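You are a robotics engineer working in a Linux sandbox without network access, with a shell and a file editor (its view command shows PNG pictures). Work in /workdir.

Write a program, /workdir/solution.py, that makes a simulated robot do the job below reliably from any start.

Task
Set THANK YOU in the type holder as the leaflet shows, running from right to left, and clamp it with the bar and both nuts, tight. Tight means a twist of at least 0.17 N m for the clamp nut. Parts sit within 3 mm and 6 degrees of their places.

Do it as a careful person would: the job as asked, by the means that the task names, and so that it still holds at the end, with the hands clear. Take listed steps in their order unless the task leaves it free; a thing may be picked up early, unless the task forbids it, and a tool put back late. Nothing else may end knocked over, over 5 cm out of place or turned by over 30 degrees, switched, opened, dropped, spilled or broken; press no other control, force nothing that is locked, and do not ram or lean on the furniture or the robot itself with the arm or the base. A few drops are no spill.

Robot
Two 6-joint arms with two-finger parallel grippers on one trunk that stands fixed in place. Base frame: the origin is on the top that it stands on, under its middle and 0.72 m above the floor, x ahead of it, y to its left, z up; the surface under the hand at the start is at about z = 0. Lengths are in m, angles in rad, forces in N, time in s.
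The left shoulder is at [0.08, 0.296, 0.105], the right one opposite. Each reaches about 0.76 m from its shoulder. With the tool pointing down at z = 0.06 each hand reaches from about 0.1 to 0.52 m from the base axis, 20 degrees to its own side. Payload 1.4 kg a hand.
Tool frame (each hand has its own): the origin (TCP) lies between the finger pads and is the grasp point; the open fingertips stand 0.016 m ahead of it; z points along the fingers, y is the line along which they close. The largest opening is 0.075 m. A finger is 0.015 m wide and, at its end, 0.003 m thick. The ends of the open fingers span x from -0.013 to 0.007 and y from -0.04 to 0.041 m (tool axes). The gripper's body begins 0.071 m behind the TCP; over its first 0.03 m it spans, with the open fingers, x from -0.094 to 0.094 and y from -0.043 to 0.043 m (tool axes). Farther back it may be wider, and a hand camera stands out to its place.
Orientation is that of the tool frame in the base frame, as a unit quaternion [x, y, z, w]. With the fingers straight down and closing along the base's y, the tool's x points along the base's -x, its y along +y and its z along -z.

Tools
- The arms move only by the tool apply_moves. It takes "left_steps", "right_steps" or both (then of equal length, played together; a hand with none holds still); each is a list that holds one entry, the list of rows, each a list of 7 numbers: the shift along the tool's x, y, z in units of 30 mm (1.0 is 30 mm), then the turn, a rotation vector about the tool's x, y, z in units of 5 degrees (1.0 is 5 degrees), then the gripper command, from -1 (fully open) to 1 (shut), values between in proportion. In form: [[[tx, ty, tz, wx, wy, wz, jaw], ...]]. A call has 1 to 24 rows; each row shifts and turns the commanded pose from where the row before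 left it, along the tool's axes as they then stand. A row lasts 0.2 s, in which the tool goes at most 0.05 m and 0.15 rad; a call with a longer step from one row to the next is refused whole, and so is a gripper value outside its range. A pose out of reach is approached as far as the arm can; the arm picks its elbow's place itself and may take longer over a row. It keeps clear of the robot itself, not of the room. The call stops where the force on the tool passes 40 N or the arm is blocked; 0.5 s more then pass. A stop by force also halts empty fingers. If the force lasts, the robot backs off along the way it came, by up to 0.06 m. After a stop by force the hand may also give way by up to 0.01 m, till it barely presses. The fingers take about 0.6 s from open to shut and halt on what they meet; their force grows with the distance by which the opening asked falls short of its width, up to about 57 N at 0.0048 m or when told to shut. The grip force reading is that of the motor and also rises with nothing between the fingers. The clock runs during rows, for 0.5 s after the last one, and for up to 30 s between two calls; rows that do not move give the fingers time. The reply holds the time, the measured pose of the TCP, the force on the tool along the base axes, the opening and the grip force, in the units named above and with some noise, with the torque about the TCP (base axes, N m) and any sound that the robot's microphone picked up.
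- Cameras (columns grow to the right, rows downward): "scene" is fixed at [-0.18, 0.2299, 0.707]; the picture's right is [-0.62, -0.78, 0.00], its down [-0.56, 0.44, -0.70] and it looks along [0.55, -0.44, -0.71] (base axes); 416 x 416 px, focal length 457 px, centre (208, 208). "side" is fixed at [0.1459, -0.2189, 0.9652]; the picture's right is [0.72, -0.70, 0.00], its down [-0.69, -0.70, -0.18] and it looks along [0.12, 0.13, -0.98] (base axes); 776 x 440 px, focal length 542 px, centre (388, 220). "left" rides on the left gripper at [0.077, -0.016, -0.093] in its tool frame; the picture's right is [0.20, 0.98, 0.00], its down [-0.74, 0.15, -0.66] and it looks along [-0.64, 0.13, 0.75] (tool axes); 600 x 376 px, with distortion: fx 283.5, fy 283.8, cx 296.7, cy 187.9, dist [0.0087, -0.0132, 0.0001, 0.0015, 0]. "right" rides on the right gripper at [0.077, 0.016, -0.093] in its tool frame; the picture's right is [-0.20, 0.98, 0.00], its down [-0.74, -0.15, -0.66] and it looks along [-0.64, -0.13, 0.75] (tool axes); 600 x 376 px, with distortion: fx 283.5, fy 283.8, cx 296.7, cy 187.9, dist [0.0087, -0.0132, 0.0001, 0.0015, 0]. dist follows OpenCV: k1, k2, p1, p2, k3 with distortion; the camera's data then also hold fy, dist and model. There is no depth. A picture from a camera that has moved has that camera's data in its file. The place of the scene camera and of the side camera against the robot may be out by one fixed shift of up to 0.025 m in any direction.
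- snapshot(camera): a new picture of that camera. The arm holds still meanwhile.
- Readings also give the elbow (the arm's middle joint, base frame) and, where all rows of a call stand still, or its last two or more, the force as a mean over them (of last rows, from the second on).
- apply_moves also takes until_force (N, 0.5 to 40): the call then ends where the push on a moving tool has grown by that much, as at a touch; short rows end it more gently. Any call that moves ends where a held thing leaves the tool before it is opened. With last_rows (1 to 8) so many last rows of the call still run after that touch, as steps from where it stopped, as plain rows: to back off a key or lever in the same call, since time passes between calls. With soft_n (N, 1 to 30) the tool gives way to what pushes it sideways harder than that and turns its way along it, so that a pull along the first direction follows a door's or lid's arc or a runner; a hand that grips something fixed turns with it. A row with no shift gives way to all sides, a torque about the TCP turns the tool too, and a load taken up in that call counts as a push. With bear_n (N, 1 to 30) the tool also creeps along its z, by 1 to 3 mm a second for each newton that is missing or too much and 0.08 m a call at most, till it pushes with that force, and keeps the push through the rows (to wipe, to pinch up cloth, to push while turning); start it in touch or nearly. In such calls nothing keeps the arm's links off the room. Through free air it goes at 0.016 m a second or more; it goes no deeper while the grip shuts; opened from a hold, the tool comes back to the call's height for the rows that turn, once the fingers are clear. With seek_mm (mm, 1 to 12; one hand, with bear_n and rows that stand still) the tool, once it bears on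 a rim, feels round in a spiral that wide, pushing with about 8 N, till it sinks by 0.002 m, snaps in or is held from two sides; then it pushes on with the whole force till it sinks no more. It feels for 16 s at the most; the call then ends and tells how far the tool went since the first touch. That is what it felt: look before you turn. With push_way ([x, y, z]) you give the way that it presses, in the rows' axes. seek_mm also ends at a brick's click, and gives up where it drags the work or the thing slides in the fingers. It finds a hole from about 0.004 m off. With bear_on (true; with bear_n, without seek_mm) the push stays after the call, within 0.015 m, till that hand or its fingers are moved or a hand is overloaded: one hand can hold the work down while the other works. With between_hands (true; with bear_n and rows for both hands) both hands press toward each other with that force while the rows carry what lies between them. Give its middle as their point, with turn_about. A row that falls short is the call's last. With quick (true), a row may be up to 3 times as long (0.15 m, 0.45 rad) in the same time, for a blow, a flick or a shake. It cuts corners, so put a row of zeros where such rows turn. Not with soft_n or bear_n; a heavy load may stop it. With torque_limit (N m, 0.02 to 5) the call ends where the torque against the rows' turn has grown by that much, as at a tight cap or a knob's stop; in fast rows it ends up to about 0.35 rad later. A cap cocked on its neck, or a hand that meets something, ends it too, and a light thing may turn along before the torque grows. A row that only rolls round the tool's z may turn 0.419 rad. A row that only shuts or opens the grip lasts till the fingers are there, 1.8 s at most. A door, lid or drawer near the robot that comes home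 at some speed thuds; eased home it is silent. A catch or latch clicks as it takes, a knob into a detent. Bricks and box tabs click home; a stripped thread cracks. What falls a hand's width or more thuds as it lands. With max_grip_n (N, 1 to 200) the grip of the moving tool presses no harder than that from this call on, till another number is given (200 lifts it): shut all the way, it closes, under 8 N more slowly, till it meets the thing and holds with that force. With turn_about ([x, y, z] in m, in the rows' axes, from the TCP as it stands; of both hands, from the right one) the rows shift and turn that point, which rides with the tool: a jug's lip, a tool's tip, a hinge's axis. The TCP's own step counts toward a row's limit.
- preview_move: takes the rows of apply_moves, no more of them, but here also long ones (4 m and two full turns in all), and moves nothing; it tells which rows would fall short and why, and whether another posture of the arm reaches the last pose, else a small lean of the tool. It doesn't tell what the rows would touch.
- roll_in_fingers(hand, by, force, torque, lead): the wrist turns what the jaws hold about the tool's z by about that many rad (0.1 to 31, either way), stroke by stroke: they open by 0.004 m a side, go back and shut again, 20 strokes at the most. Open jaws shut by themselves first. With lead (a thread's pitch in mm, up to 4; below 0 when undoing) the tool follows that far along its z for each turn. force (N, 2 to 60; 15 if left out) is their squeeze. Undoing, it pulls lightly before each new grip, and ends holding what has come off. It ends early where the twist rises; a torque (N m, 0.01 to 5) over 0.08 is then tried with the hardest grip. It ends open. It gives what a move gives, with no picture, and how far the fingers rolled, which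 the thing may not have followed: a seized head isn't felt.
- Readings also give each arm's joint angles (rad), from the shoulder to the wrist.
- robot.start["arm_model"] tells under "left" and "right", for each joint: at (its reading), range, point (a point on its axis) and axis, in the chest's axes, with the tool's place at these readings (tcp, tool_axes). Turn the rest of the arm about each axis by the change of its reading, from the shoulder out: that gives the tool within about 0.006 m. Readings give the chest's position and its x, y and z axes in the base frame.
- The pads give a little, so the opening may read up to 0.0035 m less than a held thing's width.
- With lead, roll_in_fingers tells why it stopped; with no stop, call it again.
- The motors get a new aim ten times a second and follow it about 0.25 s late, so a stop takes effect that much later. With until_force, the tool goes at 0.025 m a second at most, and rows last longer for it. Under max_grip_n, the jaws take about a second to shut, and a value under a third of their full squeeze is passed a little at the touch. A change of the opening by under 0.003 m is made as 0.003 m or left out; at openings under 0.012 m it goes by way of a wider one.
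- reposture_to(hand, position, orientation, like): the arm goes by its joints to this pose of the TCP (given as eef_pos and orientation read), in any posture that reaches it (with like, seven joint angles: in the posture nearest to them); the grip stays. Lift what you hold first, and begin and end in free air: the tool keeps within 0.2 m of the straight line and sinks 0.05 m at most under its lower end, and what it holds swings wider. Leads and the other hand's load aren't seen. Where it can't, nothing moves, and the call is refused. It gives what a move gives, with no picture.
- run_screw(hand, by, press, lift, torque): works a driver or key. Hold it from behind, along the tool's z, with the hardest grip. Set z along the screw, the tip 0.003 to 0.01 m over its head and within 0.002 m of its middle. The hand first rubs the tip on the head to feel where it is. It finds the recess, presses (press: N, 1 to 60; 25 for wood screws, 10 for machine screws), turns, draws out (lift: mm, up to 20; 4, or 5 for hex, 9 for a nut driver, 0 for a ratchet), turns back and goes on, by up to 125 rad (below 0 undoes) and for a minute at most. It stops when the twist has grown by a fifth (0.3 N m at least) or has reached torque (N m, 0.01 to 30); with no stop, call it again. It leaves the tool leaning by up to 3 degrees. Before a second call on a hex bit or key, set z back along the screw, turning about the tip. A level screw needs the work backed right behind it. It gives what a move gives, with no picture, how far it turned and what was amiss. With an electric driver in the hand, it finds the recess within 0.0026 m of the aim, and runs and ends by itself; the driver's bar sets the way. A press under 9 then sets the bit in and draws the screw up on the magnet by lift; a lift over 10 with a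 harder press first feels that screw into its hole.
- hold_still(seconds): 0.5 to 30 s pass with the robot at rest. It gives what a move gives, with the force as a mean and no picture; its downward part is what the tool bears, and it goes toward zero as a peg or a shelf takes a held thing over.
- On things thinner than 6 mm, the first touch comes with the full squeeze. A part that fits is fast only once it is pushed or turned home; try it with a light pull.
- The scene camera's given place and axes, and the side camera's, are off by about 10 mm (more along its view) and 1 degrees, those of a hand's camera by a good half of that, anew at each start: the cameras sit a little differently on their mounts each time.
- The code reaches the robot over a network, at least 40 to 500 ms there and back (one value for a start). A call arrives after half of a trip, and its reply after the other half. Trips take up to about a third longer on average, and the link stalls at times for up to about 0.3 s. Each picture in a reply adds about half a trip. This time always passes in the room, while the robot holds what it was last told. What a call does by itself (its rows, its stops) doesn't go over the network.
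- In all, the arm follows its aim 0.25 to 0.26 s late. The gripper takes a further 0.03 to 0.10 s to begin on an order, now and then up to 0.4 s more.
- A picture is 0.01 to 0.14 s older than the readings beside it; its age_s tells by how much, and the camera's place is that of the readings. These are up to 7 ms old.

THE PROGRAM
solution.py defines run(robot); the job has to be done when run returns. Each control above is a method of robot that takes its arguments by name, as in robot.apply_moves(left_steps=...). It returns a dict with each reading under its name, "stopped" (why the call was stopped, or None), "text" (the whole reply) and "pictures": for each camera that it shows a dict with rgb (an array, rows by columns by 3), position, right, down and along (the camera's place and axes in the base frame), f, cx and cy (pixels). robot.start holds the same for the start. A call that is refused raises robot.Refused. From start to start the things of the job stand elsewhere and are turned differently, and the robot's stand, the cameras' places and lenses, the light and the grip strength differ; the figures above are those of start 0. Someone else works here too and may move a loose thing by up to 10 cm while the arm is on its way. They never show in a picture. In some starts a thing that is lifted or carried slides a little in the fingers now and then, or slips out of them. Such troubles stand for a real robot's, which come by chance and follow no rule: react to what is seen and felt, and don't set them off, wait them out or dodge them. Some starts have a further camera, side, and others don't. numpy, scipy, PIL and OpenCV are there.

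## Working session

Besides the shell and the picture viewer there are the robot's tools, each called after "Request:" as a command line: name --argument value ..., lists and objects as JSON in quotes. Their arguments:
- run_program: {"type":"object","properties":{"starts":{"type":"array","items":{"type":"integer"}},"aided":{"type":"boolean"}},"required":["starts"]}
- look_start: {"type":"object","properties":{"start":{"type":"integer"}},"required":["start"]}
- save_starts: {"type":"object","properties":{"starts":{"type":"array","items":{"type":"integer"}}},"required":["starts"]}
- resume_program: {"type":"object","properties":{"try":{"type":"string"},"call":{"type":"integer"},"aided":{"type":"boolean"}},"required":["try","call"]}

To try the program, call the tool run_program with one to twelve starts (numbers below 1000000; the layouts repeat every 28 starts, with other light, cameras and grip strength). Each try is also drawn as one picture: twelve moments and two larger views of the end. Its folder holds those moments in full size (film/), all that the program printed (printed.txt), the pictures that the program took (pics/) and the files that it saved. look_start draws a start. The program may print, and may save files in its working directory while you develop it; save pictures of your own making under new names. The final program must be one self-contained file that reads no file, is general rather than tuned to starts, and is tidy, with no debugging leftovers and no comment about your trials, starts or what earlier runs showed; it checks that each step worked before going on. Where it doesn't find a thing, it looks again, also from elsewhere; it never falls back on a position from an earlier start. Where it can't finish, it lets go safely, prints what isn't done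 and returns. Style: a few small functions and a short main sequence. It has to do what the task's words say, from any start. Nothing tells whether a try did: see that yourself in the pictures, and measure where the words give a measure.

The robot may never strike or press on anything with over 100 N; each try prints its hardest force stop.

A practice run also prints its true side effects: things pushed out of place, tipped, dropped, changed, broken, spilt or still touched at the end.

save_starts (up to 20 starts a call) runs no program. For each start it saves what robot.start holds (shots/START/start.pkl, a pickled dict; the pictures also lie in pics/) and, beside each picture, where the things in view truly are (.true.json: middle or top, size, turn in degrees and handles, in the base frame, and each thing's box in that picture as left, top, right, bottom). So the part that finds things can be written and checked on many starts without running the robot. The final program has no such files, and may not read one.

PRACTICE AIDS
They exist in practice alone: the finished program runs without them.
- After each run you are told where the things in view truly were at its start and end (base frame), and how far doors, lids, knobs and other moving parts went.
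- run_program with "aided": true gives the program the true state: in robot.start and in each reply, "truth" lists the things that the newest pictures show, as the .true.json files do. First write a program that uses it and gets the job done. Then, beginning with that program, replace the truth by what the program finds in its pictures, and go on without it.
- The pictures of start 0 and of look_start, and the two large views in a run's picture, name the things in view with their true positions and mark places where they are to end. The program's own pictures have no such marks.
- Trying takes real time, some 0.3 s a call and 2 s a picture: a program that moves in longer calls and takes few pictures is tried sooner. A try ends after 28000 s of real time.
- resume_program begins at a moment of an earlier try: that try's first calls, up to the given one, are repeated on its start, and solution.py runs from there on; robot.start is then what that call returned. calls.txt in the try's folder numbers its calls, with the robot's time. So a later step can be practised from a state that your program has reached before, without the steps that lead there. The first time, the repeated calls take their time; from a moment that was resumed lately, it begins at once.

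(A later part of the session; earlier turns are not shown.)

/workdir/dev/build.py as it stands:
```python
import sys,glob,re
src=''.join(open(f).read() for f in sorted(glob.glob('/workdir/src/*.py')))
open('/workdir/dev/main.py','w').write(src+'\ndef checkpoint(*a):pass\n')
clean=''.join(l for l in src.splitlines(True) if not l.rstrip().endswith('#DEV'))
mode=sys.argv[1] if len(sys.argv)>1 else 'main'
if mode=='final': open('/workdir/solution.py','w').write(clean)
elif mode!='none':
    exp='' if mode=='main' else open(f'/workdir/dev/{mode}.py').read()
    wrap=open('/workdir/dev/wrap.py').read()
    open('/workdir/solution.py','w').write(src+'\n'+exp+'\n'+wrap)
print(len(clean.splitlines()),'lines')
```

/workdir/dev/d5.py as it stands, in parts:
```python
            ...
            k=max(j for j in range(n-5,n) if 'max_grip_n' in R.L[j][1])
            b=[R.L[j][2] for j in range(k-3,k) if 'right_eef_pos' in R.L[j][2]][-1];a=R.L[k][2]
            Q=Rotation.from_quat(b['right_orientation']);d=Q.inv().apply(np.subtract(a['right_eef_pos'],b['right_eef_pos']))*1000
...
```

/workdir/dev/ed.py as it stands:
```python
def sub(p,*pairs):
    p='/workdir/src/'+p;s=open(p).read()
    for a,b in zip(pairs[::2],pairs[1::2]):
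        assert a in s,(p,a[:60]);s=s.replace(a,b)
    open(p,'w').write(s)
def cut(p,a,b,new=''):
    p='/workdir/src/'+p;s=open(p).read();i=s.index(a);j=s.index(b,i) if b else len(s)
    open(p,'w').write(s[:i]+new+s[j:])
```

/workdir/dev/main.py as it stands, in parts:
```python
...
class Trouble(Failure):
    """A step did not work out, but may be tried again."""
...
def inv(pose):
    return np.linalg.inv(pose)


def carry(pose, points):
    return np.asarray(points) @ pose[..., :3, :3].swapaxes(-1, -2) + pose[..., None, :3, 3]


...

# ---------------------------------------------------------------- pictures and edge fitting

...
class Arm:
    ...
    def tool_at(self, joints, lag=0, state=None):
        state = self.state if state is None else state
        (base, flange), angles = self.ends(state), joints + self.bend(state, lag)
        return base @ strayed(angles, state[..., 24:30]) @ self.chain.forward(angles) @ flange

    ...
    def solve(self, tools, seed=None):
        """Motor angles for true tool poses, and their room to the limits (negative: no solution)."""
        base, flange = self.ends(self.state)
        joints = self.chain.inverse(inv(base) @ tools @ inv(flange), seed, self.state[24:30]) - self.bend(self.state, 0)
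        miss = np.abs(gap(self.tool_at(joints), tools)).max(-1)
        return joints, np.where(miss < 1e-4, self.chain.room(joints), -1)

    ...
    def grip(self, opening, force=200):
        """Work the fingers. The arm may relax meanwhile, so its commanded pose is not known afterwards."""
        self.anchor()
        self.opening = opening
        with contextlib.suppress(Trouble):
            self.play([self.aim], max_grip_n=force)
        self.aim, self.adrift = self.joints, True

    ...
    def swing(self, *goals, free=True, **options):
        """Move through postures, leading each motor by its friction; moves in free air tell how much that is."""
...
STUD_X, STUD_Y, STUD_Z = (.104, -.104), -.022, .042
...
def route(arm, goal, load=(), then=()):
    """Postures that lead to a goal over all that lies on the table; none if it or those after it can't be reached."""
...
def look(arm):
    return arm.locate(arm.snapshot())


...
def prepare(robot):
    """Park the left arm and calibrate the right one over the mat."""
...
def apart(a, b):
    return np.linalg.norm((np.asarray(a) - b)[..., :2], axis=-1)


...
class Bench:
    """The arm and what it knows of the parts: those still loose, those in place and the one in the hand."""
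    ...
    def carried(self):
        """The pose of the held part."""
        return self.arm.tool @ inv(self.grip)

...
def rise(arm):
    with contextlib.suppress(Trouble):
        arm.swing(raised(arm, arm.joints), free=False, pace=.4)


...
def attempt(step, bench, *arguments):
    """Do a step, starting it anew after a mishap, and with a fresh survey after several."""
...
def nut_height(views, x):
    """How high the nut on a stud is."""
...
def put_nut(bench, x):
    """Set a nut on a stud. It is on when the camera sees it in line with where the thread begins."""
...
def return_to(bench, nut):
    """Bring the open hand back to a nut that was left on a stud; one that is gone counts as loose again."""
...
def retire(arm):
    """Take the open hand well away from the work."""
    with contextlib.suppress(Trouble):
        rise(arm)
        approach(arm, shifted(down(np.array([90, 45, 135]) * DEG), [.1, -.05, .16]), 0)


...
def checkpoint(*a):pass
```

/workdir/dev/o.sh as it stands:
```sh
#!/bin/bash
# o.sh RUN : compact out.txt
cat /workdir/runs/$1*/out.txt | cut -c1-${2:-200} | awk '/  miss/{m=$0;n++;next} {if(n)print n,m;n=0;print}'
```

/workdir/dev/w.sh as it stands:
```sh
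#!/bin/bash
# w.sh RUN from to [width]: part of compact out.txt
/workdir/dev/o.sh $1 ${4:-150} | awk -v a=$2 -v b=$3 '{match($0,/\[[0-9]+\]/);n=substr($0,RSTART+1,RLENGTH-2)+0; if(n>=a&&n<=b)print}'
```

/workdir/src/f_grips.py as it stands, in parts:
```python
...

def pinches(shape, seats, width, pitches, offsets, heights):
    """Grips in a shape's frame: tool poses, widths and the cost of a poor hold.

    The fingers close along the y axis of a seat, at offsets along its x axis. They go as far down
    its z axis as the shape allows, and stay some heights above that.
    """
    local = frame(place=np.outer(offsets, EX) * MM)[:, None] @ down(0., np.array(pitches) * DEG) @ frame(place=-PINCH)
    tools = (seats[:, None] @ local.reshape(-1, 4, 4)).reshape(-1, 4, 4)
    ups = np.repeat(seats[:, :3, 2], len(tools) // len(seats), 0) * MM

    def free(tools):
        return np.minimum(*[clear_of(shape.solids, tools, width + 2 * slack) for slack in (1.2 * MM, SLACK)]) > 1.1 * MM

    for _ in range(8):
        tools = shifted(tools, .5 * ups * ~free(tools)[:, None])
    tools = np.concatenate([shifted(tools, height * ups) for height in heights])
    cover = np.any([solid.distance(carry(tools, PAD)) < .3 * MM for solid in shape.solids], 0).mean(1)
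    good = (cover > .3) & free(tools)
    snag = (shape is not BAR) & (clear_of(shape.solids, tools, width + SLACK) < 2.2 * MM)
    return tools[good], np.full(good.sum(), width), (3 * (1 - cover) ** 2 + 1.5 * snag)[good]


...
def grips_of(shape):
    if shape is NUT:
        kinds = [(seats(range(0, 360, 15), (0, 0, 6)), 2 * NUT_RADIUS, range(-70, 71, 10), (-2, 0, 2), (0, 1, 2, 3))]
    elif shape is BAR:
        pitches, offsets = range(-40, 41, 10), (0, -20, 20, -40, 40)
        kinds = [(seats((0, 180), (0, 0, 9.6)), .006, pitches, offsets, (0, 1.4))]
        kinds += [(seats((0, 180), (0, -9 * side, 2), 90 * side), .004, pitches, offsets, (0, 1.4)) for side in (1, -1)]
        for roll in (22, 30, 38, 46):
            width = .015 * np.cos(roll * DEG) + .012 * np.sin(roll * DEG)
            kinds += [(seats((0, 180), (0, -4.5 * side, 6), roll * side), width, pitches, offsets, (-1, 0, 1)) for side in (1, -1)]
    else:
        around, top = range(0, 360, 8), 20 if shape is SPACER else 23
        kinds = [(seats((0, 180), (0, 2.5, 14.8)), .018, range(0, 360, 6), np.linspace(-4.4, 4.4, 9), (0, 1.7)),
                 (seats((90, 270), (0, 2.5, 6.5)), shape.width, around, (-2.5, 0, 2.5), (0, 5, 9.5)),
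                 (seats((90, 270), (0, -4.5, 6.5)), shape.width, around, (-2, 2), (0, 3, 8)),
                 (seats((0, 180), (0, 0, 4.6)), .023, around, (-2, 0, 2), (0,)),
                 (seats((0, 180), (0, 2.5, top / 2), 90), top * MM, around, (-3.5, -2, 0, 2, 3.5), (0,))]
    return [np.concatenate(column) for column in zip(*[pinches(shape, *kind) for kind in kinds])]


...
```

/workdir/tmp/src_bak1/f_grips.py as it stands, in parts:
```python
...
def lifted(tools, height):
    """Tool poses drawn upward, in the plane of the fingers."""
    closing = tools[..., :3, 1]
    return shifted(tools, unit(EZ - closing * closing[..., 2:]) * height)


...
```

```bash
cd /workdir; dev/w.sh 041_start179 385 575 | grep -v 'step\|miss'; dev/w.sh 041_start179 708 800 | grep -v 'step\|miss'; echo; dev/w.sh 041_start178 537 643 | grep -v 'step\|miss'; echo;  dev/w.sh 041_start176 560 671 | grep -v 'step\|miss'
```

```text
[385] cut stopped in row 12 (right hand): the held thing left the tool; the commanded pose is now the measured one [ 0.68 -0.    1.89  1.    1.99  1.4
[385] seat_type: stopped in row 12 (right hand): the held thing left the tool; the commanded pose is now the measured one
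[398] examine False Y spacer [38.18  6.64 28.81] 117 5 0.5 3
[464] bars [(array([ 17.56, 161.23,  18.15]), 521), (array([ 17.56, 161.23,  18.15]), 521), (array([ 7.34, 42.69, 17.49]), 196), (array([-116.87,  169
[464] examine True O O [-170.04  -42.56   19.12] 0 176 0.76 4
[464] examine True nut nut [-181.74  136.96   12.01] 0 40 0.75 2
[464] examine True nut nut [125.97 187.34   3.87] 0 62 0.8 4
[464] examine True spacer spacer [-219.89   77.42   18.14] 0 60 0.73 3
[464] examine True U U [-147.11   71.33   18.98] 0 172 0.79 4
[464] examine True None unread letter [137.19  83.74  19.05] 90 65 0.67 4
[475] examine True unread letter unread letter [137.18  83.95  19.2 ] 89 83 0.72 3
[475] plan unread letter 48 12.8 way 0 1 0.0 tool z [ 0.    0.02 -1.  ] [-2.  -9.5 11.5]
[479] sight unread letter [-0.08  0.22  0.16  0.03  0.47 -2.2 ] 20 0.64 0.73
[482] sight unread letter [ 0.3  -0.31  0.22  0.29  0.25  1.36] 19 0.61 0.71
[486] grasp 0 23.0 22.4
[487] hold unread letter [ 0.41  0.17  0.02  0.21 -0.25  0.24] 18 20 0.58 0.0224 
[490] set_down 0 [-10.6  90.   19.5] [ 1. -0.  0.] [-0. -0. -1.]
[491] hold unread letter [-0.11  0.   -0.03  0.01 -0.02  0.41] 20 23 0.63 0.0224 
[509] examine True unread letter unread letter [-1.29 89.89 19.2 ] 89 68 0.7 3
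[509] plan unread letter 48 8.8 way 0 1 1.0 tool z [-0.43  0.01 -0.9 ] [ -0.   -10.79  11.76]
[513] sight unread letter [-0.05 -0.04  0.05 -0.2  -0.18 -0.53] 19 0.68 0.68
[515] sight unread letter [ 0.03 -0.02  0.04 -0.21 -0.12  0.95] 19 0.66 0.66
[520] grasp 0 13.2 12.9
[521] hold unread letter [ 0.26  0.07  0.09  0.01 -0.51  0.06] 9 12 0.66 0.0129 
[524] set_down 0 [ 0.   84.33 14.15] [0.   0.53 0.84] [-0.    0.51 -0.86]
[525] hold unread letter [ 0.04  0.09  0.02  0.04 -0.21  0.03] 12 15 0.76 0.0129 
[542] examine True unread letter Y [-0.77 80.89 19.01] 0 134 0.75 3
[542] plan Y 0 0.5 way 0 1 0.0 tool z [ 0. -0. -1.] [-3.3  2.5 28.5]
[546] sight Y [-0.03 -0.03 -0.15  0.33 -0.1  -0.6 ] 52 0.79 0.67
[548] sight Y [-0.07  0.13 -0.13  0.27 -0.12 -0.39] 52 0.78 0.66
[554] grasp 0 18.0 16.8
[555] hold Y [ 1.25 -0.05  0.02  0.69 -0.12  0.11] 45 46 0.79 0.0168 
[559] hold Y [-0.06 -0.08  0.    0.6   0.47  0.12] 38 40 0.72 0.0168 
[564] hold Y [ 0.01 -0.06  0.03  0.34  0.01  0.12] 41 43 0.75 0.0168 
[575] sight Y [-0.27  0.34 -0.22  0.36 -0.5  -0.25] 30 0.71 0.76
[575] CHECKPOINT 8 call 575 t 1242.4
[708] sight spacer [ 0.17  0.19 -0.08  0.21  0.08  0.44] 7 0.55 0.75
[708] CHECKPOINT 11 call 708 t 1522.9
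[721] inspect bar [-0.07  0.65 -0.36  0.27 -0.07  0.21] 406 0.75
[721] plan bar 2 6.6 way 0 2 1.4 tool z [ 0.07  0.01 -1.  ] [ 0.    9.   17.13]
[725] sight bar [ 0.01 -0.04  0.17  0.35  0.06  0.04] 82 0.71 0.61
[729] sight bar [-0.04  0.41  0.19 -0.01 -0.01 -0.02] 86 0.72 0.64
[734] grasp 0 18.4 5.5
[735] hold bar [-1.58 -0.28 -6.58 -1.63 -7.83 -1.86] -16 0 0.41 0.0055 MOVED
[735] lay_bar: the bar is askew in the hand
[739] set_down 0 [  0.   121.55  21.11] [ 0.   -0.26  0.97] [ 0.14 -0.09 -0.99]
[740] hold bar [ 0.07 -0.1   0.02 -0.28 -0.36 -0.07] 12 11 0.45 0.0055 
[761] inspect bar [ 4.03  3.11  0.31  0.3  -0.03 -2.2 ] 465 0.83
[761] plan bar 0 0.3 way 0 2 0.3 tool z [ 0.    0.01 -1.  ] [ 0.   0.  21.6]
[765] sight bar [-0.12  0.02 -0.13  0.06 -0.05 -0.06] 85 0.78 0.69
[767] sight bar [ 0.1   0.08 -0.16  0.11  0.08 -0.01] 80 0.77 0.69
[772] grasp 0 6.0 5.5
[773] hold bar [ 0.06  0.06 -0.02 -0.04  0.14  0.27] 69 70 0.88 0.0055 
[778] hold bar [-0.09  0.02 -0.01  0.33  0.02  0.03] 64 65 0.84 0.0055 
[782] hold bar [ 0.03 -0.07 -0.01  0.1   0.04  0.09] 68 69 0.87 0.0055 
[782] peck [  0.84  -0.43 -10.13  -1.31  -0.19  -0.03]
[800] inspect bar [-0.16 -0.17 -0.2   0.47  0.07  0.  ] 408 0.75
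[800] CHECKPOINT 12 call 800 t 1711.5

[537] examine False U unread letter [-158.17   87.27   15.11] 91 -1 0.35 3
[537] examine True None unread letter [-166.65   95.09   15.18] 90 41 0.67 2
[537] plan unread letter 96 13.9 way 0 1 0.1 tool z [ 0.02  0.03 -1.  ] [15.49  2.08 11.5 ]
[541] sight unread letter [-0.53  0.59  0.09  0.18 -0.29  0.69] 27 0.66 0.7
[543] sight unread letter [ 0.01 -0.16  0.1   0.13 -0.11 -0.29] 36 0.75 0.75
[547] grasp 0 23.0 22.4
[548] hold unread letter [ 0.13  0.4  -0.03  0.1  -0.19 -0.05] 30 33 0.66 0.0224 
[552] set_down 0 [179.18  -5.3   15.2 ] [-0.87  0.5   0.  ] [ 0.01  0.03 -1.  ]
[553] hold unread letter [ 0.67  0.08 -0.01  0.11 -0.7   0.17] 32 33 0.68 0.0222 
[571] examine True unread letter unread letter [170.73   1.56  15.32] 90 72 0.7 3
[571] plan unread letter 48 13.3 way 0 1 4.3 tool z [ 0.36 -0.2  -0.91] [15.36  2.5  23.18]
[576] sight unread letter [ 0.19 -0.13  0.16  0.11  0.01 -0.33] 22 0.73 0.82
[578] sight unread letter [ 0.08 -0.02  0.17  0.13  0.02  0.04] 24 0.76 0.79
[586] grasp 0 18.0 21.8
[587] hold unread letter [-0.14  1.32 -0.61  1.01 -6.05 -0.42] -6 -4 0.46 0.0218 MOVED
[587] seat_type: the unread letter is askew in the hand
[591] set_down 0 [-167.33   -1.54    9.92] [-0.25  0.15  0.96] [-0.6   0.32 -0.74]
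[592] hold unread letter [-1.06  0.09 -0.03  0.13 -5.76  0.28] 2 7 0.45 0.0218 MOVED
[612] examine True unread letter U [-162.34    0.69   19.1 ] 0 146 0.75 3
[612] plan U 0 0.5 way 0 1 0.0 tool z [-0. -0. -1.] [-3.3  2.5 28.5]
[616] sight U [ 0.15  0.11 -0.    0.1  -0.23  1.05] 60 0.8 0.79
[618] sight U [-0.01 -0.07  0.03  0.04 -0.02 -0.52] 58 0.79 0.79
[623] grasp 0 18.0 17.0
[624] hold U [ 0.03 -0.08 -0.01  0.16 -0.13 -0.04] 50 50 0.79 0.017 
[628] hold U [-0.04  0.06 -0.   -0.08 -0.   -0.28] 44 46 0.74 0.017 
[632] hold U [-0.02  0.09 -0.   -0.15 -0.15 -0.23] 47 48 0.77 0.017 
[643] sight U [-0.14  0.24 -0.13  0.13 -0.18  1.15] 33 0.71 0.68
[643] CHECKPOINT 10 call 643 t 1293.0

[560] sight spacer [ 0.29 -0.11 -0.07  0.02  0.03  0.35] 13 0.74 0.74
[560] CHECKPOINT 11 call 560 t 1225.7
[574] inspect bar [ 0.02  0.75 -0.28  0.19  0.22  0.08] 443 0.81
[574] plan bar 2 7.4 way 0 2 2.3 tool z [ 0.05  0.1  -0.99] [-40.     9.    17.13]
[579] sight bar [ 0.01  0.15 -0.03 -0.17  0.03 -0.02] 90 0.78 0.7
[583] sight bar [-0.29 -0.1  -0.14 -0.31 -0.15 -0.11] 108 0.78 0.69
[593] grasp 0 18.4 5.5
[594] hold bar [-0.56  0.19  4.54 -0.36 -8.22 -1.48] -18 -9 0.24 0.0055 MOVED
[594] lay_bar: the bar is not in the hand
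[598] set_down 0 [  0. 120.  18.] [0. 0. 1.] [-0.    0.37 -0.93]
[599] hold bar [ 0.56  0.19  5.51 -0.02  1.54  1.31] -9 -5 0.34 0.0055 MOVED
[624] inspect bar [0.79 0.82 0.1  0.07 0.01 1.48] 559 0.81
[624] plan bar 0 0.3 way 0 2 0.3 tool z [-0.  0. -1.] [ 0.  0. 23.]
[629] sight bar [-0.01  0.02 -0.05  0.18 -0.04  0.02] 70 0.74 0.7
[633] sight bar [ 0.1  -0.02 -0.02 -0.12 -0.15 -0.1 ] 62 0.74 0.7
[638] grasp 0 6.0 5.5
[639] hold bar [ 0.18  0.07 -0.01  0.08 -0.08  0.22] 50 50 0.78 0.0055 
[645] hold bar [-0.04  0.1  -0.01 -0.41  0.4  -0.04] 48 48 0.75 0.0055 
[652] hold bar [ 0.16 -0.05 -0.02 -0.43  0.71  0.22] 45 46 0.74 0.0055 
[652] peck [-0.4  -0.45 -7.68 -0.69  0.94 -0.2 ]
[671] inspect bar [ 0.83 -0.27 -0.06  0.14  0.05  0.03] 493 0.78
[671] CHECKPOINT 12 call 671 t 1474.4
```

```bash
cd /workdir; sed -n 140,340p src/e_parts.py
```

```text
    while len(best) < count and len(order):
        best.append(order[0])
        order = order[np.linalg.norm(gap(poses[order], poses[order[0]]) / np.repeat([.006, .2], 3), axis=1) > 1]
    return best


def agreement(shape, poses, shifts, view):
    """For each pose and shift, how well a shape's edges agree with a view."""
    points, directions = carry(poses, shape.edges[:, 0]), shape.edges[:, 1] @ poses[:, :3, :3].swapaxes(-1, -2)
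    pixels, normal, scale = view.normals(points, directions)
    weights = np.minimum(scale * shape.step / 3, 1) * shape.shown(poses, view)
    middle = points.mean((0, 1))
    moves = (view.project(middle + shifts) - view.project(middle)).astype(np.float32)
    values = view.sample(view.field('rough'), pixels.astype(np.float32)[:, None] + moves[:, None])
    wanted = (doubled(normal) * weights[..., None]).astype(np.float32).reshape(len(poses), -1, 1)
    return (values.reshape(len(poses), len(shifts), -1) @ wanted)[..., 0] - .15 * weights.sum(1, keepdims=True)


def search(shape, poses, shifts, views, count):
    """The poses, each at its best shift, that agree best with the views."""
    scores = np.vstack([sum(agreement(shape, batch, shifts, view) for view in views)
                        for batch in np.array_split(poses, len(poses) * len(shifts) // 4400 + 1)])
    best = distinct(poses, -scores.max(1), count)
    return shifted(poses[best], shifts[scores[best].argmax(1)])


def read(part, views, solids):
    """How well each glyph agrees with a letter's face."""
    points = carry(part.pose, FACE + grid([-.7, 0, .7], [-.7, 0, .7], [0])[:, None] * MM)
    glyphs = unit(np.array([shape.glyph - shape.glyph.mean() for shape in LETTERS.values()]))
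    total, weights = 0, .15
    for view in views:
        weight = max(0, unit(view.eye - points[4, 0]) @ part.pose[:3, 2] - .2) * view.sees(points[4], solids).mean() ** 4
        face = view.sample(view.rgb[..., 1], view.project(points)).astype(float)
        total = total + weight * (unit(face - face.mean(1, keepdims=True)) @ glyphs.T).max(0)
        weights += weight
    return total / weights


def nearest_views(views, place, solids, count=4):
    """The closest views that show the whole of a small part, from different sides."""
    probe = place + grid([-.01, .01], [-.01, .01], [0])
    views = [view for view in views if view.sees(probe).all() and view.sees(probe + .006 * EZ, solids).mean() > .4]
    chosen = []
    while views and len(chosen) < count:
        rays = np.array([view.eye - place for view in views])
        alike = sum(np.exp(-np.linalg.norm(unit(rays) - unit(view.eye - place), axis=1) / .4) for view in chosen)
        hidden = np.array([1 - view.sees(probe, solids).mean() for view in views])
        chosen.append(views.pop(np.argmin(np.linalg.norm(rays, axis=1) * (1 + .5 * alike + 2 * hidden))))
    return chosen


LEVEL = [.004, .004, .0004, .01, .01, .15]
LOOSE = [.004, .004, .002, .12, .12, .15]


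def bedded(part, views, solids):
    """A part set exactly on level ground if it nearly is; one that is sunk into the ground or floats counts for less."""
    shape, place = part.shape, part.middle
    ups = shape.rests[:, 2, :3]
    up = part.pose[:3, :3] @ ups[np.argmax(ups @ part.pose[2, :3])]
    corners = carry(part.pose, shape.corners)
    level = ground(place)
    if up[2] > np.cos(11 * DEG) and abs(corners[:, 2].min() - level) < 4.5 * MM:
        pose = grounded(shape, frame(np.cross(up, EZ)) @ part.pose, np.r_[place[:2], level])
        flat = refine(shape, pose[None], views, solids, LEVEL, (2.5, 2))[0]
        if flat.score > .72 * part.score:
            flat.score = max(flat.score, part.score)
            return flat
    core = place + .8 * (corners - place)
    sunk, afloat = (ground(core) - core[:, 2]).max(), (corners[:, 2] - ground(corners)).min()
    part.score *= np.clip(1 - sunk / .004, .3, 1) * np.clip(1.25 - afloat / .006, .6, 1)
    return part


def colour_fits(part, views):
    """Letters are of brass; the other parts are grey."""
    points = part.middle + grid(*[[-.003, 0, .003]] * 3)
    _, green, blue = np.log(np.vstack([view.sample(view.rgb, view.project(points)) for view in views]) + 8.).T
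    return (np.median(green - blue) > .22) != (part.shape in (NUT, SPACER))


def recognise(place, shifts, views, solids):
    """The small part that best explains the views at some shifts from a place."""
    parts = []
    for shape in (NUT, SPACER, UNREAD[0]):
        poses = search(shape, resting_poses(shape, place), shifts, views[:3], 4 if shape is NUT else 12)
        parts += [part for part in refine(shape, poses, views, solids, LOOSE, (3, 2)) if colour_fits(part, views)]
    for rank, part in enumerate([part for part in parts if part.shape in UNREAD]):
        match = read(part, views, solids)
        for shape in [list(LETTERS.values())[match.argmax()]] if match.max() > .4 else UNREAD[1:] * (rank < 3):
            parts += refine(shape, part.pose[None], views, solids, LOOSE, (2.5, 2))
    parts = [bedded(part, views, solids) for part in sorted(parts, key=lambda part: -part.score)[:6]]
    return max(parts, key=lambda part: part.score, default=Part(SPACER, frame(place=place)))


CELLS = grid(np.arange(-.42, .42, .002), np.arange(-.3, .25, .002), [0]).reshape(420, -1, 3)
CELLS[..., 2] = blur(np.where(ground(CELLS) > 0, .018, .008), 2)


def mosaic(views):
    """The mean logarithmic colour of the table's cells, and how well they are seen."""
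    total, counts = 0, 0
    for view in views:
        pixels = view.project(CELLS)
        good = view.sample(view.field('free'), pixels) * (np.linalg.norm(CELLS - view.eye, axis=2) < .36)
        total, counts = total + good[..., None] * np.log(view.sample(view.rgb, pixels) + 5.), counts + good
    return total / (counts[..., None] + 1e-9), counts


def strangeness(colours, seen):
    """How far each cell's hue is from any blend of the mat's and the table's."""
    hues = colours[..., [0, 2]] - colours[..., 1:2]
    mat, table = (hues[seen & (ground(CELLS) == level)] for level in (MAT_Z, 0))
    if min(len(mat), len(table)) < 100:
        return np.zeros(seen.shape)
    mat, table = np.median(mat, 0), np.median(table, 0)
    blend = np.clip((hues - mat) @ (table - mat) / np.sum((table - mat) ** 2), -.3, 1.3)
    return np.linalg.norm(hues - mat - blend[..., None] * (table - mat), axis=2) * seen


def clutter(views, solids):
    """A map of the table that is high where the views show edges that the solids don't explain."""
    total, counts = 0, 0
    for view in views:
        known = view.field('free').copy()
        for solid in solids:
            cv2.fillConvexPoly(known, cv2.convexHull(view.project(solid.corners).round().astype(np.int32)), 0)
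        for line in (outline(MAT_X, MAT_Y, z) for z in (0, MAT_Z)):
            cv2.polylines(known, [view.project(along([line], .01)[:, 0]).round().astype(np.int32)], True, 0, 3)
        pixels = view.project(CELLS)
        valid = view.sample(cv2.erode(known, np.ones((5, 5))), pixels)
        edges = view.sample(np.clip(np.linalg.norm(view.field('edges'), axis=2) - .8, 0, 1), pixels)
        cover = blur(valid, 3)
        good = (cover > .4) & (np.linalg.norm(CELLS - view.eye, axis=2) < .36)
        total, counts = total + good * np.log(blur(edges * valid, 3) / (cover + .05) + .02), counts + good
    return blur(np.exp((total + .5 * np.log(.02)) / (counts + .5)), 1)


def suspects(views, solids, walls):
    """Places where something unknown seems to lie, the most striking first."""
    colours, counts = mosaic(views)
    bare = np.all([solid.distance(CELLS * (1 - EZ) + solid.corners[:, 2].mean() * EZ) > .002 for solid in solids], 0)
    bare &= np.all([solid.distance(CELLS) > .006 for solid in walls], 0)
    strange = np.minimum(strangeness(colours, counts > .9), .35) * bare
    values = (clutter(views, solids) + 1.2 * np.maximum(0, blur(strange, 2.5) - blur(strange, 9))) * bare
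    found = (values == cv2.dilate(values, np.ones((9, 9)))) & (values > .07)
    suspects.values = values  #DEV
    return CELLS[found][np.argsort(-values[found])]


def find_leaflet(views):
    """The leaflet is the stretch behind the mat that doesn't look like the table."""
    colours, counts = mosaic(views)
    band = CELLS[0, :, 1] > .225
    strange = ((np.minimum(strangeness(colours, counts > .9), .2) - .1) * (counts > .9))[:, band].mean(1)
    middle = CELLS[np.convolve(strange, np.ones(210), 'same').argmax(), 0, 0]
    return leaflet(middle - .215, middle + .215)


BAR_SEARCH = [(grid([0], [0], [0], [0]), (4, 2.5, 2)),  # shifts in millimetres, rolls in degrees, and the reaches in pixels
              (grid([0], [-8, 0, 8], [-4, 6], [0, 30, -30, 138, -138]), (9, 6, 4, 2.5)),
              (grid([0], [0], [-7, 0, 7], [0, 15, -15, 30, -30, 138, -138]), (6, 4, 2.5)),
              (grid([0], [-3, 0, 3], [-4, 0, 4], [-10, 0, 10]), (4, 2.5, 2)),
              (grid([0], [0], [-10, -8, -6], [172, 180, 188]), (4, 2.5, 2)),
              (grid(range(-12, 13, 4), [0], [0], [0]), (4, 2.5, 2))]


def fit_bar(middle, views, solids):
    """The best fit of the bar about a guess of its middle's pose: first across its length, in ever finer steps, then along it."""
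    cover = [view.sees(carry(middle, BAR.edges[:, 0])).sum() / np.linalg.norm(view.eye - middle[:3, 3]) for view in views]
    views, bars = [views[i] for i in np.argsort(cover)[-6:]], []
    for steps, reaches in BAR_SEARCH:
        if reaches[0] > 4:
            middle = from_axes(middle[:3, 0], EZ - middle[2, 0] * middle[:3, 0], middle[:3, 3])
        poses = middle @ frame(steps[:, 3:] * DEG * EX, steps[:, :3] * MM) @ frame(place=-BAR.middle)
        bars += refine(BAR, poses, views, solids, [.02, .02, .008, .1, .1, .1], reaches)
        bar = max(bars, key=lambda bar: bar.score)
        middle = bar.pose @ frame(place=BAR.middle)
    return bar


def find_bar(views, solids, walls, formers):
    """The bar is a long dark strip with brighter ground on both sides, other than a wall of the holder."""
    colours, counts = mosaic(views)
    seen = (counts > .9) & (ground(CELLS) != SLOT_Z) & np.all([solid.distance(CELLS) > 0 for solid in walls], 0)
    dark = np.clip(np.median(colours[seen & (ground(CELLS) == MAT_Z), 1]) - colours[..., 1], 0, .6) * seen
    best, yaws = np.zeros((2,) + dark.shape)
    for yaw in np.arange(0, 180, 2) * DEG:
        x, y, _ = np.abs(grid(np.arange(-66, 67), np.arange(-66, 67), [0]) * .002 @ frame(yaw * EZ)[:3, :3]).T
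        strip = np.select([(x < .116) & (y < .011), (x < .13) & (y < .024)], [1., -.6])
        match = cv2.filter2D(dark, -1, strip.reshape(133, 133), borderType=cv2.BORDER_CONSTANT)
        yaws, best = np.where(match > best, yaw, yaws), np.maximum(match, best)
    bars = [fit_bar(former.pose @ frame(place=BAR.middle), views, solids) for former in formers]
    for _ in range(3):
        guess = frame(yaws.flat[best.argmax()] * EZ, CELLS.reshape(-1, 3)[best.argmax()])
        best[box((-.13, .13), (-.025, .025), (-1, 1)).moved(guess).distance(CELLS) < 0] = 0
        bars.append(fit_bar(guess, views, solids))
    print('bars', [(bar.middle * 1000, round(bar.score)) for bar in bars])  #DEV
    return max(bars, key=lambda bar: (HOLDER.distance(bar.middle) > .01 or bar.middle[2] > HOLDER_Z, bar.score))
```

```bash
cd /workdir/dev; python3 - <<'E'
from ed import *
sub('f_grips.py',"def pinches(shape, seats, width, pitches, offsets, heights):","def pinches(shape, seats, width, pitches, offsets, heights, cost=0):",
"(3 * (1 - cover) ** 2 + 1.5 * snag)[good]","(cost + 3 * (1 - cover) ** 2 + 1.5 * snag)[good]",
"(0, 0, 4.6)), .023, around, (-2, 0, 2), (0,)),","(0, 0, 4.6)), .023, around, (-2, 0, 2), (0,), 1.5),")
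E
cat > exp9.py <<'E'
_carry=carry_over
DROPS=set()
def carry_over(bench,poses,height):
    key=bench.step
    if key in DROPS and len(poses)==1 and height!=.02:
        DROPS.discard(key)
        arm=bench.arm;load=[carry(inv(bench.grip), bench.held.shape.corners)]
        way=route(arm,arm.solve(lifted(poses[0]@bench.grip,height))[0],load)
        if way:
            path=np.concatenate([np.linspace(a,b,30) for a,b in itertools.pairwise(way[:4])]);seg=np.repeat([1,2,3],30)
            d=apart(arm.tool_at(path)[:,:3,3],arm.tool_at(way[3])[:3,3])
            f=RNG.uniform(-.02,.11)
            if f>0:
                i=np.abs(d-f).argmin();arm.swing(*way[:seg[i]],path[i])
            else: arm.swing(*way[:4],way[3]-f/.02*(way[4]-way[3]))
            print('DROP',bench.held.shape.name,bench.carried[:3,3]*1000)
            arm.grip(arm.width+.005);arm.grip(0)
            raise Trouble('DROPPED')
    return _carry(bench,poses,height)
def clamp(bench,x):
    arm = bench.arm
    if apart(bench.placed[-1].middle, [x, STUD_Y, 0]) < .01: return_to(bench, bench.placed[-1])
    else: put_nut(bench, x)
    nut_height([look(arm)], x);rise(arm)
def run(robot):
    global RNG
    RNG=np.random.default_rng(int(abs(robot.start['right_eef_pos'][0])*1e4+robot.start['pictures']['right']['rgb'].sum()))
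    DROPS.update([*RNG.choice(np.arange(1,11),4,replace=False),11,12,13])
    steps = [(seat_type, index) for index in range(11)]+[(lay_bar,), (clamp, STUD_X[0]), (clamp, STUD_X[1])]
    arm, views = prepare(robot);bench = Bench(arm);attempt(Bench.survey, bench, views);bad=[]
    for k,s in enumerate(steps):
        bench.step=k;checkpoint(bench,k)
        try: attempt(s[0],bench,*s[1:])
        except Failure as e: print('FAILED',k,e);bad.append(k)
    retire(arm);print('failed',bad)
E
python3 build.py exp9; grep -n "class Failure\|class Trouble\|class Short" -A2 ../src/*.py
```

```text
1899 lines
../src/a_geometry.py:24:class Failure(Exception):
../src/a_geometry.py-25-    """The job can't be finished."""
../src/a_geometry.py-26-
--
../src/a_geometry.py:28:class Trouble(Failure):
../src/a_geometry.py-29-    """A step did not work out, but may be tried again."""
../src/a_geometry.py-30-
--
../src/a_geometry.py:32:class Short(Trouble):
../src/a_geometry.py-33-    """A move ended where the arm would have met the robot or left its range."""
../src/a_geometry.py-34-
```

Request:
run_program --starts '[174,181,184,186,190,193,196,197]'

```text
start 174: the program ran to its end; ended at 4330 s after 1807 calls; force stops 0; side effects: none; picture: runs/042_start174/film.png
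truly, at the start (base frame, m): type holder middle [0.311, -0.184, 0.025], turned -45.0 degrees; blank spacer middle [0.113, -0.111, 0.01], turned 29.0 degrees; letter t type middle [0.478, -0.389, 0.02], turned -78.0 degrees; letter h type middle [0.21, -0.072, 0.02], turned 91.0 degrees; letter a type middle [0.401, -0.334, 0.02], turned -45.0 degrees; letter n type middle [0.465, -0.236, 0.02], turned 115.0 degrees; letter k type middle [0.168, -0.016, 0.02], turned -45.0 degrees; blank spacer middle [0.21, 0.027, 0.018], turned -45.0 degrees; letter y type middle [0.433, -0.399, 0.02], turned -33.0 degrees; letter o type middle [0.161, -0.094, 0.02], turned -45.0 degrees; letter u type middle [0.281, -0.062, 0.02], turned -21.0 degrees; blank spacer middle [0.546, -0.303, 0.018], turned 62.0 degrees; clamp bar middle [0.396, -0.099, 0.024], turned -45.0 degrees; clamp nut middle [0.279, 0.042, 0.012], turned -45.0 degrees; clamp nut middle [0.545, -0.18, 0.012], turned -161.0 degrees; foil type project board middle [0.343, -0.152, 0.009], turned -45.0 degrees
truly, at the end (base frame, m): type holder middle [0.312, -0.185, 0.025], turned -45.0 degrees; blank spacer middle [0.358, -0.235, 0.03], turned -45.0 degrees; letter t type middle [0.351, -0.227, 0.032], turned -45.0 degrees; letter h type middle [0.341, -0.217, 0.032], turned -45.0 degrees; letter a type middle [0.33, -0.206, 0.032], turned -45.0 degrees; letter n type middle [0.319, -0.195, 0.032], turned -45.0 degrees; letter k type middle [0.309, -0.185, 0.032], turned -45.0 degrees; blank spacer middle [0.262, -0.139, 0.03], turned -45.0 degrees; letter y type middle [0.292, -0.168, 0.032], turned -45.0 degrees; letter o type middle [0.281, -0.158, 0.032], turned -45.0 degrees; letter u type middle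 [0.27, -0.147, 0.032], turned -45.0 degrees; blank spacer middle [0.3, -0.176, 0.03], turned -45.0 degrees; clamp bar middle [0.296, -0.2, 0.036], turned 135.0 degrees; clamp nut middle [0.381, -0.232, 0.039], turned -149.0 degrees; clamp nut middle [0.37, -0.274, 0.044], turned -162.0 degrees; foil type project board middle [0.343, -0.152, 0.009], turned -45.0 degrees
real 6606 cpu 1665 | [1807] failed [13]

start 181: the program ran to its end; ended at 5600 s after 2343 calls; force stops 0; side effects: none; picture: runs/042_start181/film.png
truly, at the start (base frame, m): type holder middle [0.311, -0.184, 0.025], turned -45.0 degrees; blank spacer middle [0.096, -0.095, 0.01], turned -124.0 degrees; letter t type middle [0.493, -0.314, 0.02], turned -104.0 degrees; letter h type middle [0.203, -0.051, 0.02], turned -45.0 degrees; letter a type middle [0.424, -0.322, 0.02], turned 60.0 degrees; letter n type middle [0.475, -0.256, 0.02], turned -51.0 degrees; letter k type middle [0.168, -0.016, 0.02], turned -45.0 degrees; blank spacer middle [0.21, 0.027, 0.018], turned -45.0 degrees; letter y type middle [0.424, -0.391, 0.02], turned 15.0 degrees; letter o type middle [0.17, -0.118, 0.02], turned 118.0 degrees; letter u type middle [0.244, -0.017, 0.02], turned -158.0 degrees; blank spacer middle [0.537, -0.348, 0.01], turned 131.0 degrees; clamp bar middle [0.376, -0.101, 0.021], turned -62.0 degrees; clamp nut middle [0.327, 0.045, 0.011], turned -73.0 degrees; clamp nut middle [0.554, -0.179, 0.01], turned -141.0 degrees; foil type project board middle [0.343, -0.152, 0.009], turned -45.0 degrees
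truly, at the end (base frame, m): type holder middle [0.312, -0.184, 0.025], turned -45.0 degrees; blank spacer middle [0.359, -0.235, 0.03], turned -45.0 degrees; letter t type middle [0.351, -0.227, 0.032], turned -45.0 degrees; letter h type middle [0.341, -0.217, 0.032], turned -45.0 degrees; letter a type middle [0.33, -0.206, 0.032], turned -45.0 degrees; letter n type middle [0.319, -0.195, 0.032], turned -45.0 degrees; letter k type middle [0.309, -0.185, 0.032], turned -45.0 degrees; blank spacer middle [0.3, -0.176, 0.03], turned -45.0 degrees; letter y type middle [0.292, -0.168, 0.032], turned -45.0 degrees; letter o type middle [0.281, -0.157, 0.032], turned -45.0 degrees; letter u type middle [0.27, -0.147, 0.032], turned -45.0 degrees; blank spacer middle [0.262, -0.138, 0.03], turned -45.0 degrees; clamp bar middle [0.296, -0.2, 0.036], turned 135.0 degrees; clamp nut middle [0.223, -0.126, 0.044], turned -73.0 degrees; clamp nut middle [0.37, -0.273, 0.044], turned -49.0 degrees; foil type project board middle [0.343, -0.152, 0.009], turned -45.0 degrees
real 8835 cpu 2520 | [2343] failed []

start 184: the program ran to its end; ended at 4539 s after 1958 calls; force stops 0; side effects: none; picture: runs/042_start184/film.png
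truly, at the start (base frame, m): type holder middle [0.311, -0.113, 0.025], turned -45.0 degrees; blank spacer middle [0.094, -0.179, 0.01], turned -112.0 degrees; letter t type middle [0.53, -0.293, 0.016], turned 24.0 degrees; letter h type middle [0.203, 0.019, 0.02], turned -45.0 degrees; letter a type middle [0.401, -0.263, 0.02], turned -45.0 degrees; letter n type middle [0.493, -0.206, 0.02], turned 9.0 degrees; letter k type middle [0.168, 0.055, 0.02], turned -45.0 degrees; blank spacer middle [0.29, 0.186, 0.01], turned 175.0 degrees; letter y type middle [0.437, -0.332, 0.02], turned -27.0 degrees; letter o type middle [0.161, -0.023, 0.02], turned -45.0 degrees; letter u type middle [0.246, 0.062, 0.02], turned -45.0 degrees; blank spacer middle [0.551, -0.241, 0.018], turned 122.0 degrees; clamp bar middle [0.396, -0.028, 0.024], turned -45.0 degrees; clamp nut middle [0.279, 0.112, 0.012], turned -45.0 degrees; clamp nut middle [0.498, -0.115, 0.012], turned 114.0 degrees; foil type project board middle [0.343, -0.081, 0.009], turned -45.0 degrees
truly, at the end (base frame, m): type holder middle [0.311, -0.113, 0.025], turned -45.0 degrees; blank spacer middle [0.3, -0.105, 0.03], turned -45.0 degrees; letter t type middle [0.35, -0.156, 0.032], turned -45.0 degrees; letter h type middle [0.34, -0.146, 0.032], turned -45.0 degrees; letter a type middle [0.33, -0.135, 0.032], turned -45.0 degrees; letter n type middle [0.319, -0.124, 0.032], turned -45.0 degrees; letter k type middle [0.308, -0.114, 0.032], turned -45.0 degrees; blank spacer middle [0.261, -0.067, 0.03], turned -44.0 degrees; letter y type middle [0.292, -0.097, 0.032], turned -45.0 degrees; letter o type middle [0.281, -0.086, 0.032], turned -45.0 degrees; letter u type middle [0.27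, -0.076, 0.032], turned -45.0 degrees; blank spacer middle [0.358, -0.164, 0.03], turned -45.0 degrees; clamp bar middle [0.358, -0.063, 0.014], turned -46.0 degrees; clamp nut middle [0.369, -0.202, 0.044], turned -63.0 degrees; clamp nut middle [0.317, -0.049, 0.02], turned 126.0 degrees; foil type project board middle [0.343, -0.081, 0.009], turned -45.0 degrees
real 6582 cpu 1618 | [1958] failed [11, 13]

start 186: the program ran to its end; ended at 3875 s after 1687 calls; force stops 0; side effects: none; picture: runs/042_start186/film.png
truly, at the start (base frame, m): type holder middle [0.311, -0.113, 0.025], turned -45.0 degrees; blank spacer middle [0.1, -0.17, 0.01], turned 122.0 degrees; letter t type middle [0.504, -0.265, 0.02], turned -9.0 degrees; letter h type middle [0.203, 0.019, 0.02], turned -45.0 degrees; letter a type middle [0.453, -0.284, 0.02], turned -45.0 degrees; letter n type middle [0.501, -0.21, 0.02], turned -45.0 degrees; letter k type middle [0.168, 0.055, 0.02], turned -45.0 degrees; blank spacer middle [0.21, 0.097, 0.018], turned -45.0 degrees; letter y type middle [0.463, -0.332, 0.02], turned 180.0 degrees; letter o type middle [0.191, -0.03, 0.02], turned -39.0 degrees; letter u type middle [0.282, 0.061, 0.02], turned -90.0 degrees; blank spacer middle [0.581, -0.181, 0.018], turned -81.0 degrees; clamp bar middle [0.396, -0.028, 0.024], turned -45.0 degrees; clamp nut middle [0.294, 0.164, 0.004], turned -46.0 degrees; clamp nut middle [0.523, -0.061, 0.004], turned 72.0 degrees; foil type project board middle [0.343, -0.081, 0.009], turned -45.0 degrees
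truly, at the end (base frame, m): type holder middle [0.311, -0.114, 0.025], turned -45.0 degrees; blank spacer middle [0.3, -0.106, 0.03], turned -45.0 degrees; letter t type middle [0.35, -0.156, 0.032], turned -45.0 degrees; letter h type middle [0.34, -0.146, 0.032], turned -45.0 degrees; letter a type middle [0.329, -0.136, 0.032], turned -45.0 degrees; letter n type middle [0.319, -0.125, 0.032], turned -45.0 degrees; letter k type middle [0.308, -0.114, 0.032], turned -45.0 degrees; blank spacer middle [0.32, -0.006, 0.022], turned -48.0 degrees; letter y type middle [0.291, -0.097, 0.032], turned -45.0 degrees; letter o type middle [0.281, -0.087, 0.032], turned -45.0 degrees; letter u type middle [0.27, -0.076, 0.032], turned -45.0 degrees; blank spacer middle [0.358, -0.164, 0.03], turned -45.0 degrees; clamp bar middle [0.295, -0.129, 0.036], turned -45.0 degrees; clamp nut middle [0.222, -0.056, 0.044], turned -108.0 degrees; clamp nut middle [0.369, -0.203, 0.044], turned 133.0 degrees; foil type project board middle [0.343, -0.082, 0.009], turned -45.0 degrees
real 5932 cpu 1474 | [1687] failed [10]

start 190: the program ran to its end; ended at 5597 s after 2525 calls; force stops 0; side effects: none; picture: runs/042_start190/film.png
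truly, at the start (base frame, m): type holder middle [0.311, -0.113, 0.025], turned -45.0 degrees; blank spacer middle [0.095, -0.021, 0.015], turned -62.0 degrees; letter t type middle [0.479, -0.256, 0.02], turned -45.0 degrees; letter h type middle [0.208, -0.013, 0.02], turned 127.0 degrees; letter a type middle [0.401, -0.263, 0.02], turned -45.0 degrees; letter n type middle [0.463, -0.218, 0.02], turned -131.0 degrees; letter k type middle [0.168, 0.055, 0.02], turned -45.0 degrees; blank spacer middle [0.21, 0.097, 0.018], turned -45.0 degrees; letter y type middle [0.437, -0.328, 0.02], turned 171.0 degrees; letter o type middle [0.161, -0.023, 0.02], turned -45.0 degrees; letter u type middle [0.246, 0.062, 0.02], turned -45.0 degrees; blank spacer middle [0.509, -0.281, 0.018], turned -153.0 degrees; clamp bar middle [0.404, 0.002, 0.02], turned -57.0 degrees; clamp nut middle [0.279, 0.112, 0.012], turned -45.0 degrees; clamp nut middle [0.592, -0.133, 0.004], turned 134.0 degrees; foil type project board middle [0.343, -0.081, 0.009], turned -45.0 degrees
truly, at the end (base frame, m): type holder middle [0.311, -0.114, 0.025], turned -45.0 degrees; blank spacer middle [0.358, -0.164, 0.03], turned -45.0 degrees; letter t type middle [0.35, -0.156, 0.032], turned -45.0 degrees; letter h type middle [0.34, -0.146, 0.032], turned -45.0 degrees; letter a type middle [0.329, -0.135, 0.032], turned -45.0 degrees; letter n type middle [0.319, -0.124, 0.032], turned -45.0 degrees; letter k type middle [0.308, -0.114, 0.032], turned -45.0 degrees; blank spacer middle [0.348, 0.038, 0.02], turned 135.0 degrees; letter y type middle [0.292, -0.097, 0.032], turned -45.0 degrees; letter o type middle [0.281, -0.087, 0.032], turned -45.0 degrees; letter u type middle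 [0.27, -0.076, 0.032], turned -45.0 degrees; blank spacer middle [0.3, -0.106, 0.03], turned -45.0 degrees; clamp bar middle [0.296, -0.129, 0.036], turned -45.0 degrees; clamp nut middle [0.283, -0.083, 0.048], turned -146.0 degrees; clamp nut middle [0.369, -0.203, 0.044], turned 11.0 degrees; foil type project board middle [0.343, -0.082, 0.009], turned -45.0 degrees
real 8307 cpu 2451 | [2525] failed [10, 13]

start 193: the program ran to its end; ended at 3501 s after 1616 calls; force stops 0; side effects: none; picture: runs/042_start193/film.png
truly, at the start (base frame, m): type holder middle [0.311, -0.101, 0.025], turned -46.0 degrees; blank spacer middle [0.064, -0.159, 0.01], turned 68.0 degrees; letter t type middle [0.482, -0.33, 0.012], turned 20.0 degrees; letter h type middle [0.199, 0.022, 0.02], turned 36.0 degrees; letter a type middle [0.399, -0.253, 0.02], turned -46.0 degrees; letter n type middle [0.479, -0.191, 0.02], turned 176.0 degrees; letter k type middle [0.169, 0.068, 0.02], turned -46.0 degrees; blank spacer middle [0.212, 0.11, 0.018], turned -46.0 degrees; letter y type middle [0.434, -0.288, 0.02], turned -46.0 degrees; letter o type middle [0.165, -0.044, 0.02], turned -154.0 degrees; letter u type middle [0.293, 0.034, 0.02], turned 50.0 degrees; blank spacer middle [0.612, -0.208, 0.01], turned -23.0 degrees; clamp bar middle [0.397, -0.018, 0.024], turned -46.0 degrees; clamp nut middle [0.281, 0.124, 0.012], turned -46.0 degrees; clamp nut middle [0.527, -0.139, 0.012], turned 6.0 degrees; foil type project board middle [0.343, -0.07, 0.009], turned -46.0 degrees
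truly, at the end (base frame, m): type holder middle [0.311, -0.102, 0.025], turned -46.0 degrees; blank spacer middle [0.261, -0.055, 0.03], turned -45.0 degrees; letter t type middle [0.349, -0.144, 0.032], turned -46.0 degrees; letter h type middle [0.34, -0.134, 0.032], turned -46.0 degrees; letter a type middle [0.329, -0.124, 0.032], turned -46.0 degrees; letter n type middle [0.318, -0.113, 0.032], turned -46.0 degrees; letter k type middle [0.308, -0.102, 0.032], turned -46.0 degrees; blank spacer middle [0.299, -0.094, 0.03], turned -46.0 degrees; letter y type middle [0.291, -0.085, 0.032], turned -46.0 degrees; letter o type middle [0.281, -0.075, 0.032], turned -46.0 degrees; letter u type middle [0.27, -0.064, 0.032], turned -46.0 degrees; blank spacer middle [0.357, -0.153, 0.03], turned -46.0 degrees; clamp bar middle [0.295, -0.117, 0.036], turned -46.0 degrees; clamp nut middle [0.368, -0.191, 0.044], turned 103.0 degrees; clamp nut middle [0.222, -0.043, 0.044], turned -61.0 degrees; foil type project board middle [0.343, -0.07, 0.009], turned -46.0 degrees
real 5191 cpu 1133 | [1616] failed []

start 196: the program ran to its end; ended at 3157 s after 1330 calls; force stops 1, the hardest at 40 N; side effects: none; picture: runs/042_start196/film.png
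truly, at the start (base frame, m): type holder middle [0.311, -0.113, 0.025], turned -45.0 degrees; blank spacer middle [0.129, -0.066, 0.01], turned 129.0 degrees; letter t type middle [0.514, -0.285, 0.02], turned 172.0 degrees; letter h type middle [0.203, 0.019, 0.02], turned -45.0 degrees; letter a type middle [0.401, -0.263, 0.02], turned -45.0 degrees; letter n type middle [0.448, -0.158, 0.02], turned 125.0 degrees; letter k type middle [0.168, 0.055, 0.02], turned -45.0 degrees; blank spacer middle [0.27, 0.184, 0.014], turned -31.0 degrees; letter y type middle [0.457, -0.342, 0.02], turned 84.0 degrees; letter o type middle [0.161, -0.023, 0.02], turned -45.0 degrees; letter u type middle [0.272, 0.033, 0.02], turned 112.0 degrees; blank spacer middle [0.499, -0.237, 0.018], turned 169.0 degrees; clamp bar middle [0.449, -0.06, 0.024], turned 143.0 degrees; clamp nut middle [0.279, 0.112, 0.012], turned -45.0 degrees; clamp nut middle [0.502, -0.117, 0.012], turned 48.0 degrees; foil type project board middle [0.343, -0.081, 0.009], turned -45.0 degrees
truly, at the end (base frame, m): type holder middle [0.311, -0.114, 0.025], turned -45.0 degrees; blank spacer middle [0.299, -0.106, 0.03], turned -45.0 degrees; letter t type middle [0.349, -0.156, 0.032], turned -45.0 degrees; letter h type middle [0.339, -0.147, 0.032], turned -45.0 degrees; letter a type middle [0.329, -0.136, 0.032], turned -45.0 degrees; letter n type middle [0.318, -0.125, 0.032], turned -45.0 degrees; letter k type middle [0.308, -0.114, 0.032], turned -45.0 degrees; blank spacer middle [0.261, -0.068, 0.03], turned -45.0 degrees; letter y type middle [0.291, -0.098, 0.032], turned -45.0 degrees; letter o type middle [0.281, -0.087, 0.032], turned -45.0 degrees; letter u type middle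 [0.27, -0.076, 0.032], turned -45.0 degrees; blank spacer middle [0.357, -0.165, 0.03], turned -45.0 degrees; clamp bar middle [0.295, -0.129, 0.036], turned 135.0 degrees; clamp nut middle [0.368, -0.203, 0.044], turned -52.0 degrees; clamp nut middle [0.222, -0.055, 0.044], turned 76.0 degrees; foil type project board middle [0.343, -0.082, 0.009], turned -45.0 degrees
real 4309 cpu 776 | [1330] failed []

start 197: the program ran to its end; ended at 4121 s after 1684 calls; force stops 0; side effects: none; picture: runs/042_start197/film.png
truly, at the start (base frame, m): type holder middle [0.311, -0.113, 0.025], turned -45.0 degrees; blank spacer middle [0.077, -0.079, 0.01], turned -131.0 degrees; letter t type middle [0.504, -0.268, 0.02], turned -111.0 degrees; letter h type middle [0.203, 0.019, 0.02], turned -45.0 degrees; letter a type middle [0.39, -0.251, 0.02], turned 118.0 degrees; letter n type middle [0.496, -0.186, 0.02], turned 0.0 degrees; letter k type middle [0.168, 0.055, 0.02], turned -45.0 degrees; blank spacer middle [0.268, 0.189, 0.013], turned -16.0 degrees; letter y type middle [0.437, -0.299, 0.02], turned -45.0 degrees; letter o type middle [0.161, -0.023, 0.02], turned -45.0 degrees; letter u type middle [0.259, 0.027, 0.02], turned 53.0 degrees; blank spacer middle [0.561, -0.242, 0.018], turned -42.0 degrees; clamp bar middle [0.396, -0.028, 0.024], turned -45.0 degrees; clamp nut middle [0.279, 0.112, 0.012], turned -45.0 degrees; clamp nut middle [0.484, -0.135, 0.012], turned -1.0 degrees; foil type project board middle [0.343, -0.081, 0.009], turned -45.0 degrees
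truly, at the end (base frame, m): type holder middle [0.311, -0.114, 0.025], turned -45.0 degrees; blank spacer middle [0.3, -0.106, 0.03], turned -45.0 degrees; letter t type middle [0.35, -0.156, 0.032], turned -45.0 degrees; letter h type middle [0.34, -0.147, 0.032], turned -45.0 degrees; letter a type middle [0.33, -0.136, 0.032], turned -45.0 degrees; letter n type middle [0.319, -0.125, 0.032], turned -45.0 degrees; letter k type middle [0.308, -0.115, 0.032], turned -45.0 degrees; blank spacer middle [0.262, -0.068, 0.03], turned -45.0 degrees; letter y type middle [0.292, -0.098, 0.032], turned -45.0 degrees; letter o type middle [0.281, -0.087, 0.032], turned -45.0 degrees; letter u type middle [0.27, -0.077, 0.032], turned -45.0 degrees; blank spacer middle [0.358, -0.164, 0.03], turned -45.0 degrees; clamp bar middle [0.295, -0.13, 0.036], turned -45.0 degrees; clamp nut middle [0.245, -0.066, 0.042], turned 179.0 degrees; clamp nut middle [0.369, -0.203, 0.044], turned 45.0 degrees; foil type project board middle [0.343, -0.082, 0.009], turned -45.0 degrees
real 5794 cpu 1117 | [1684] failed [13]
```

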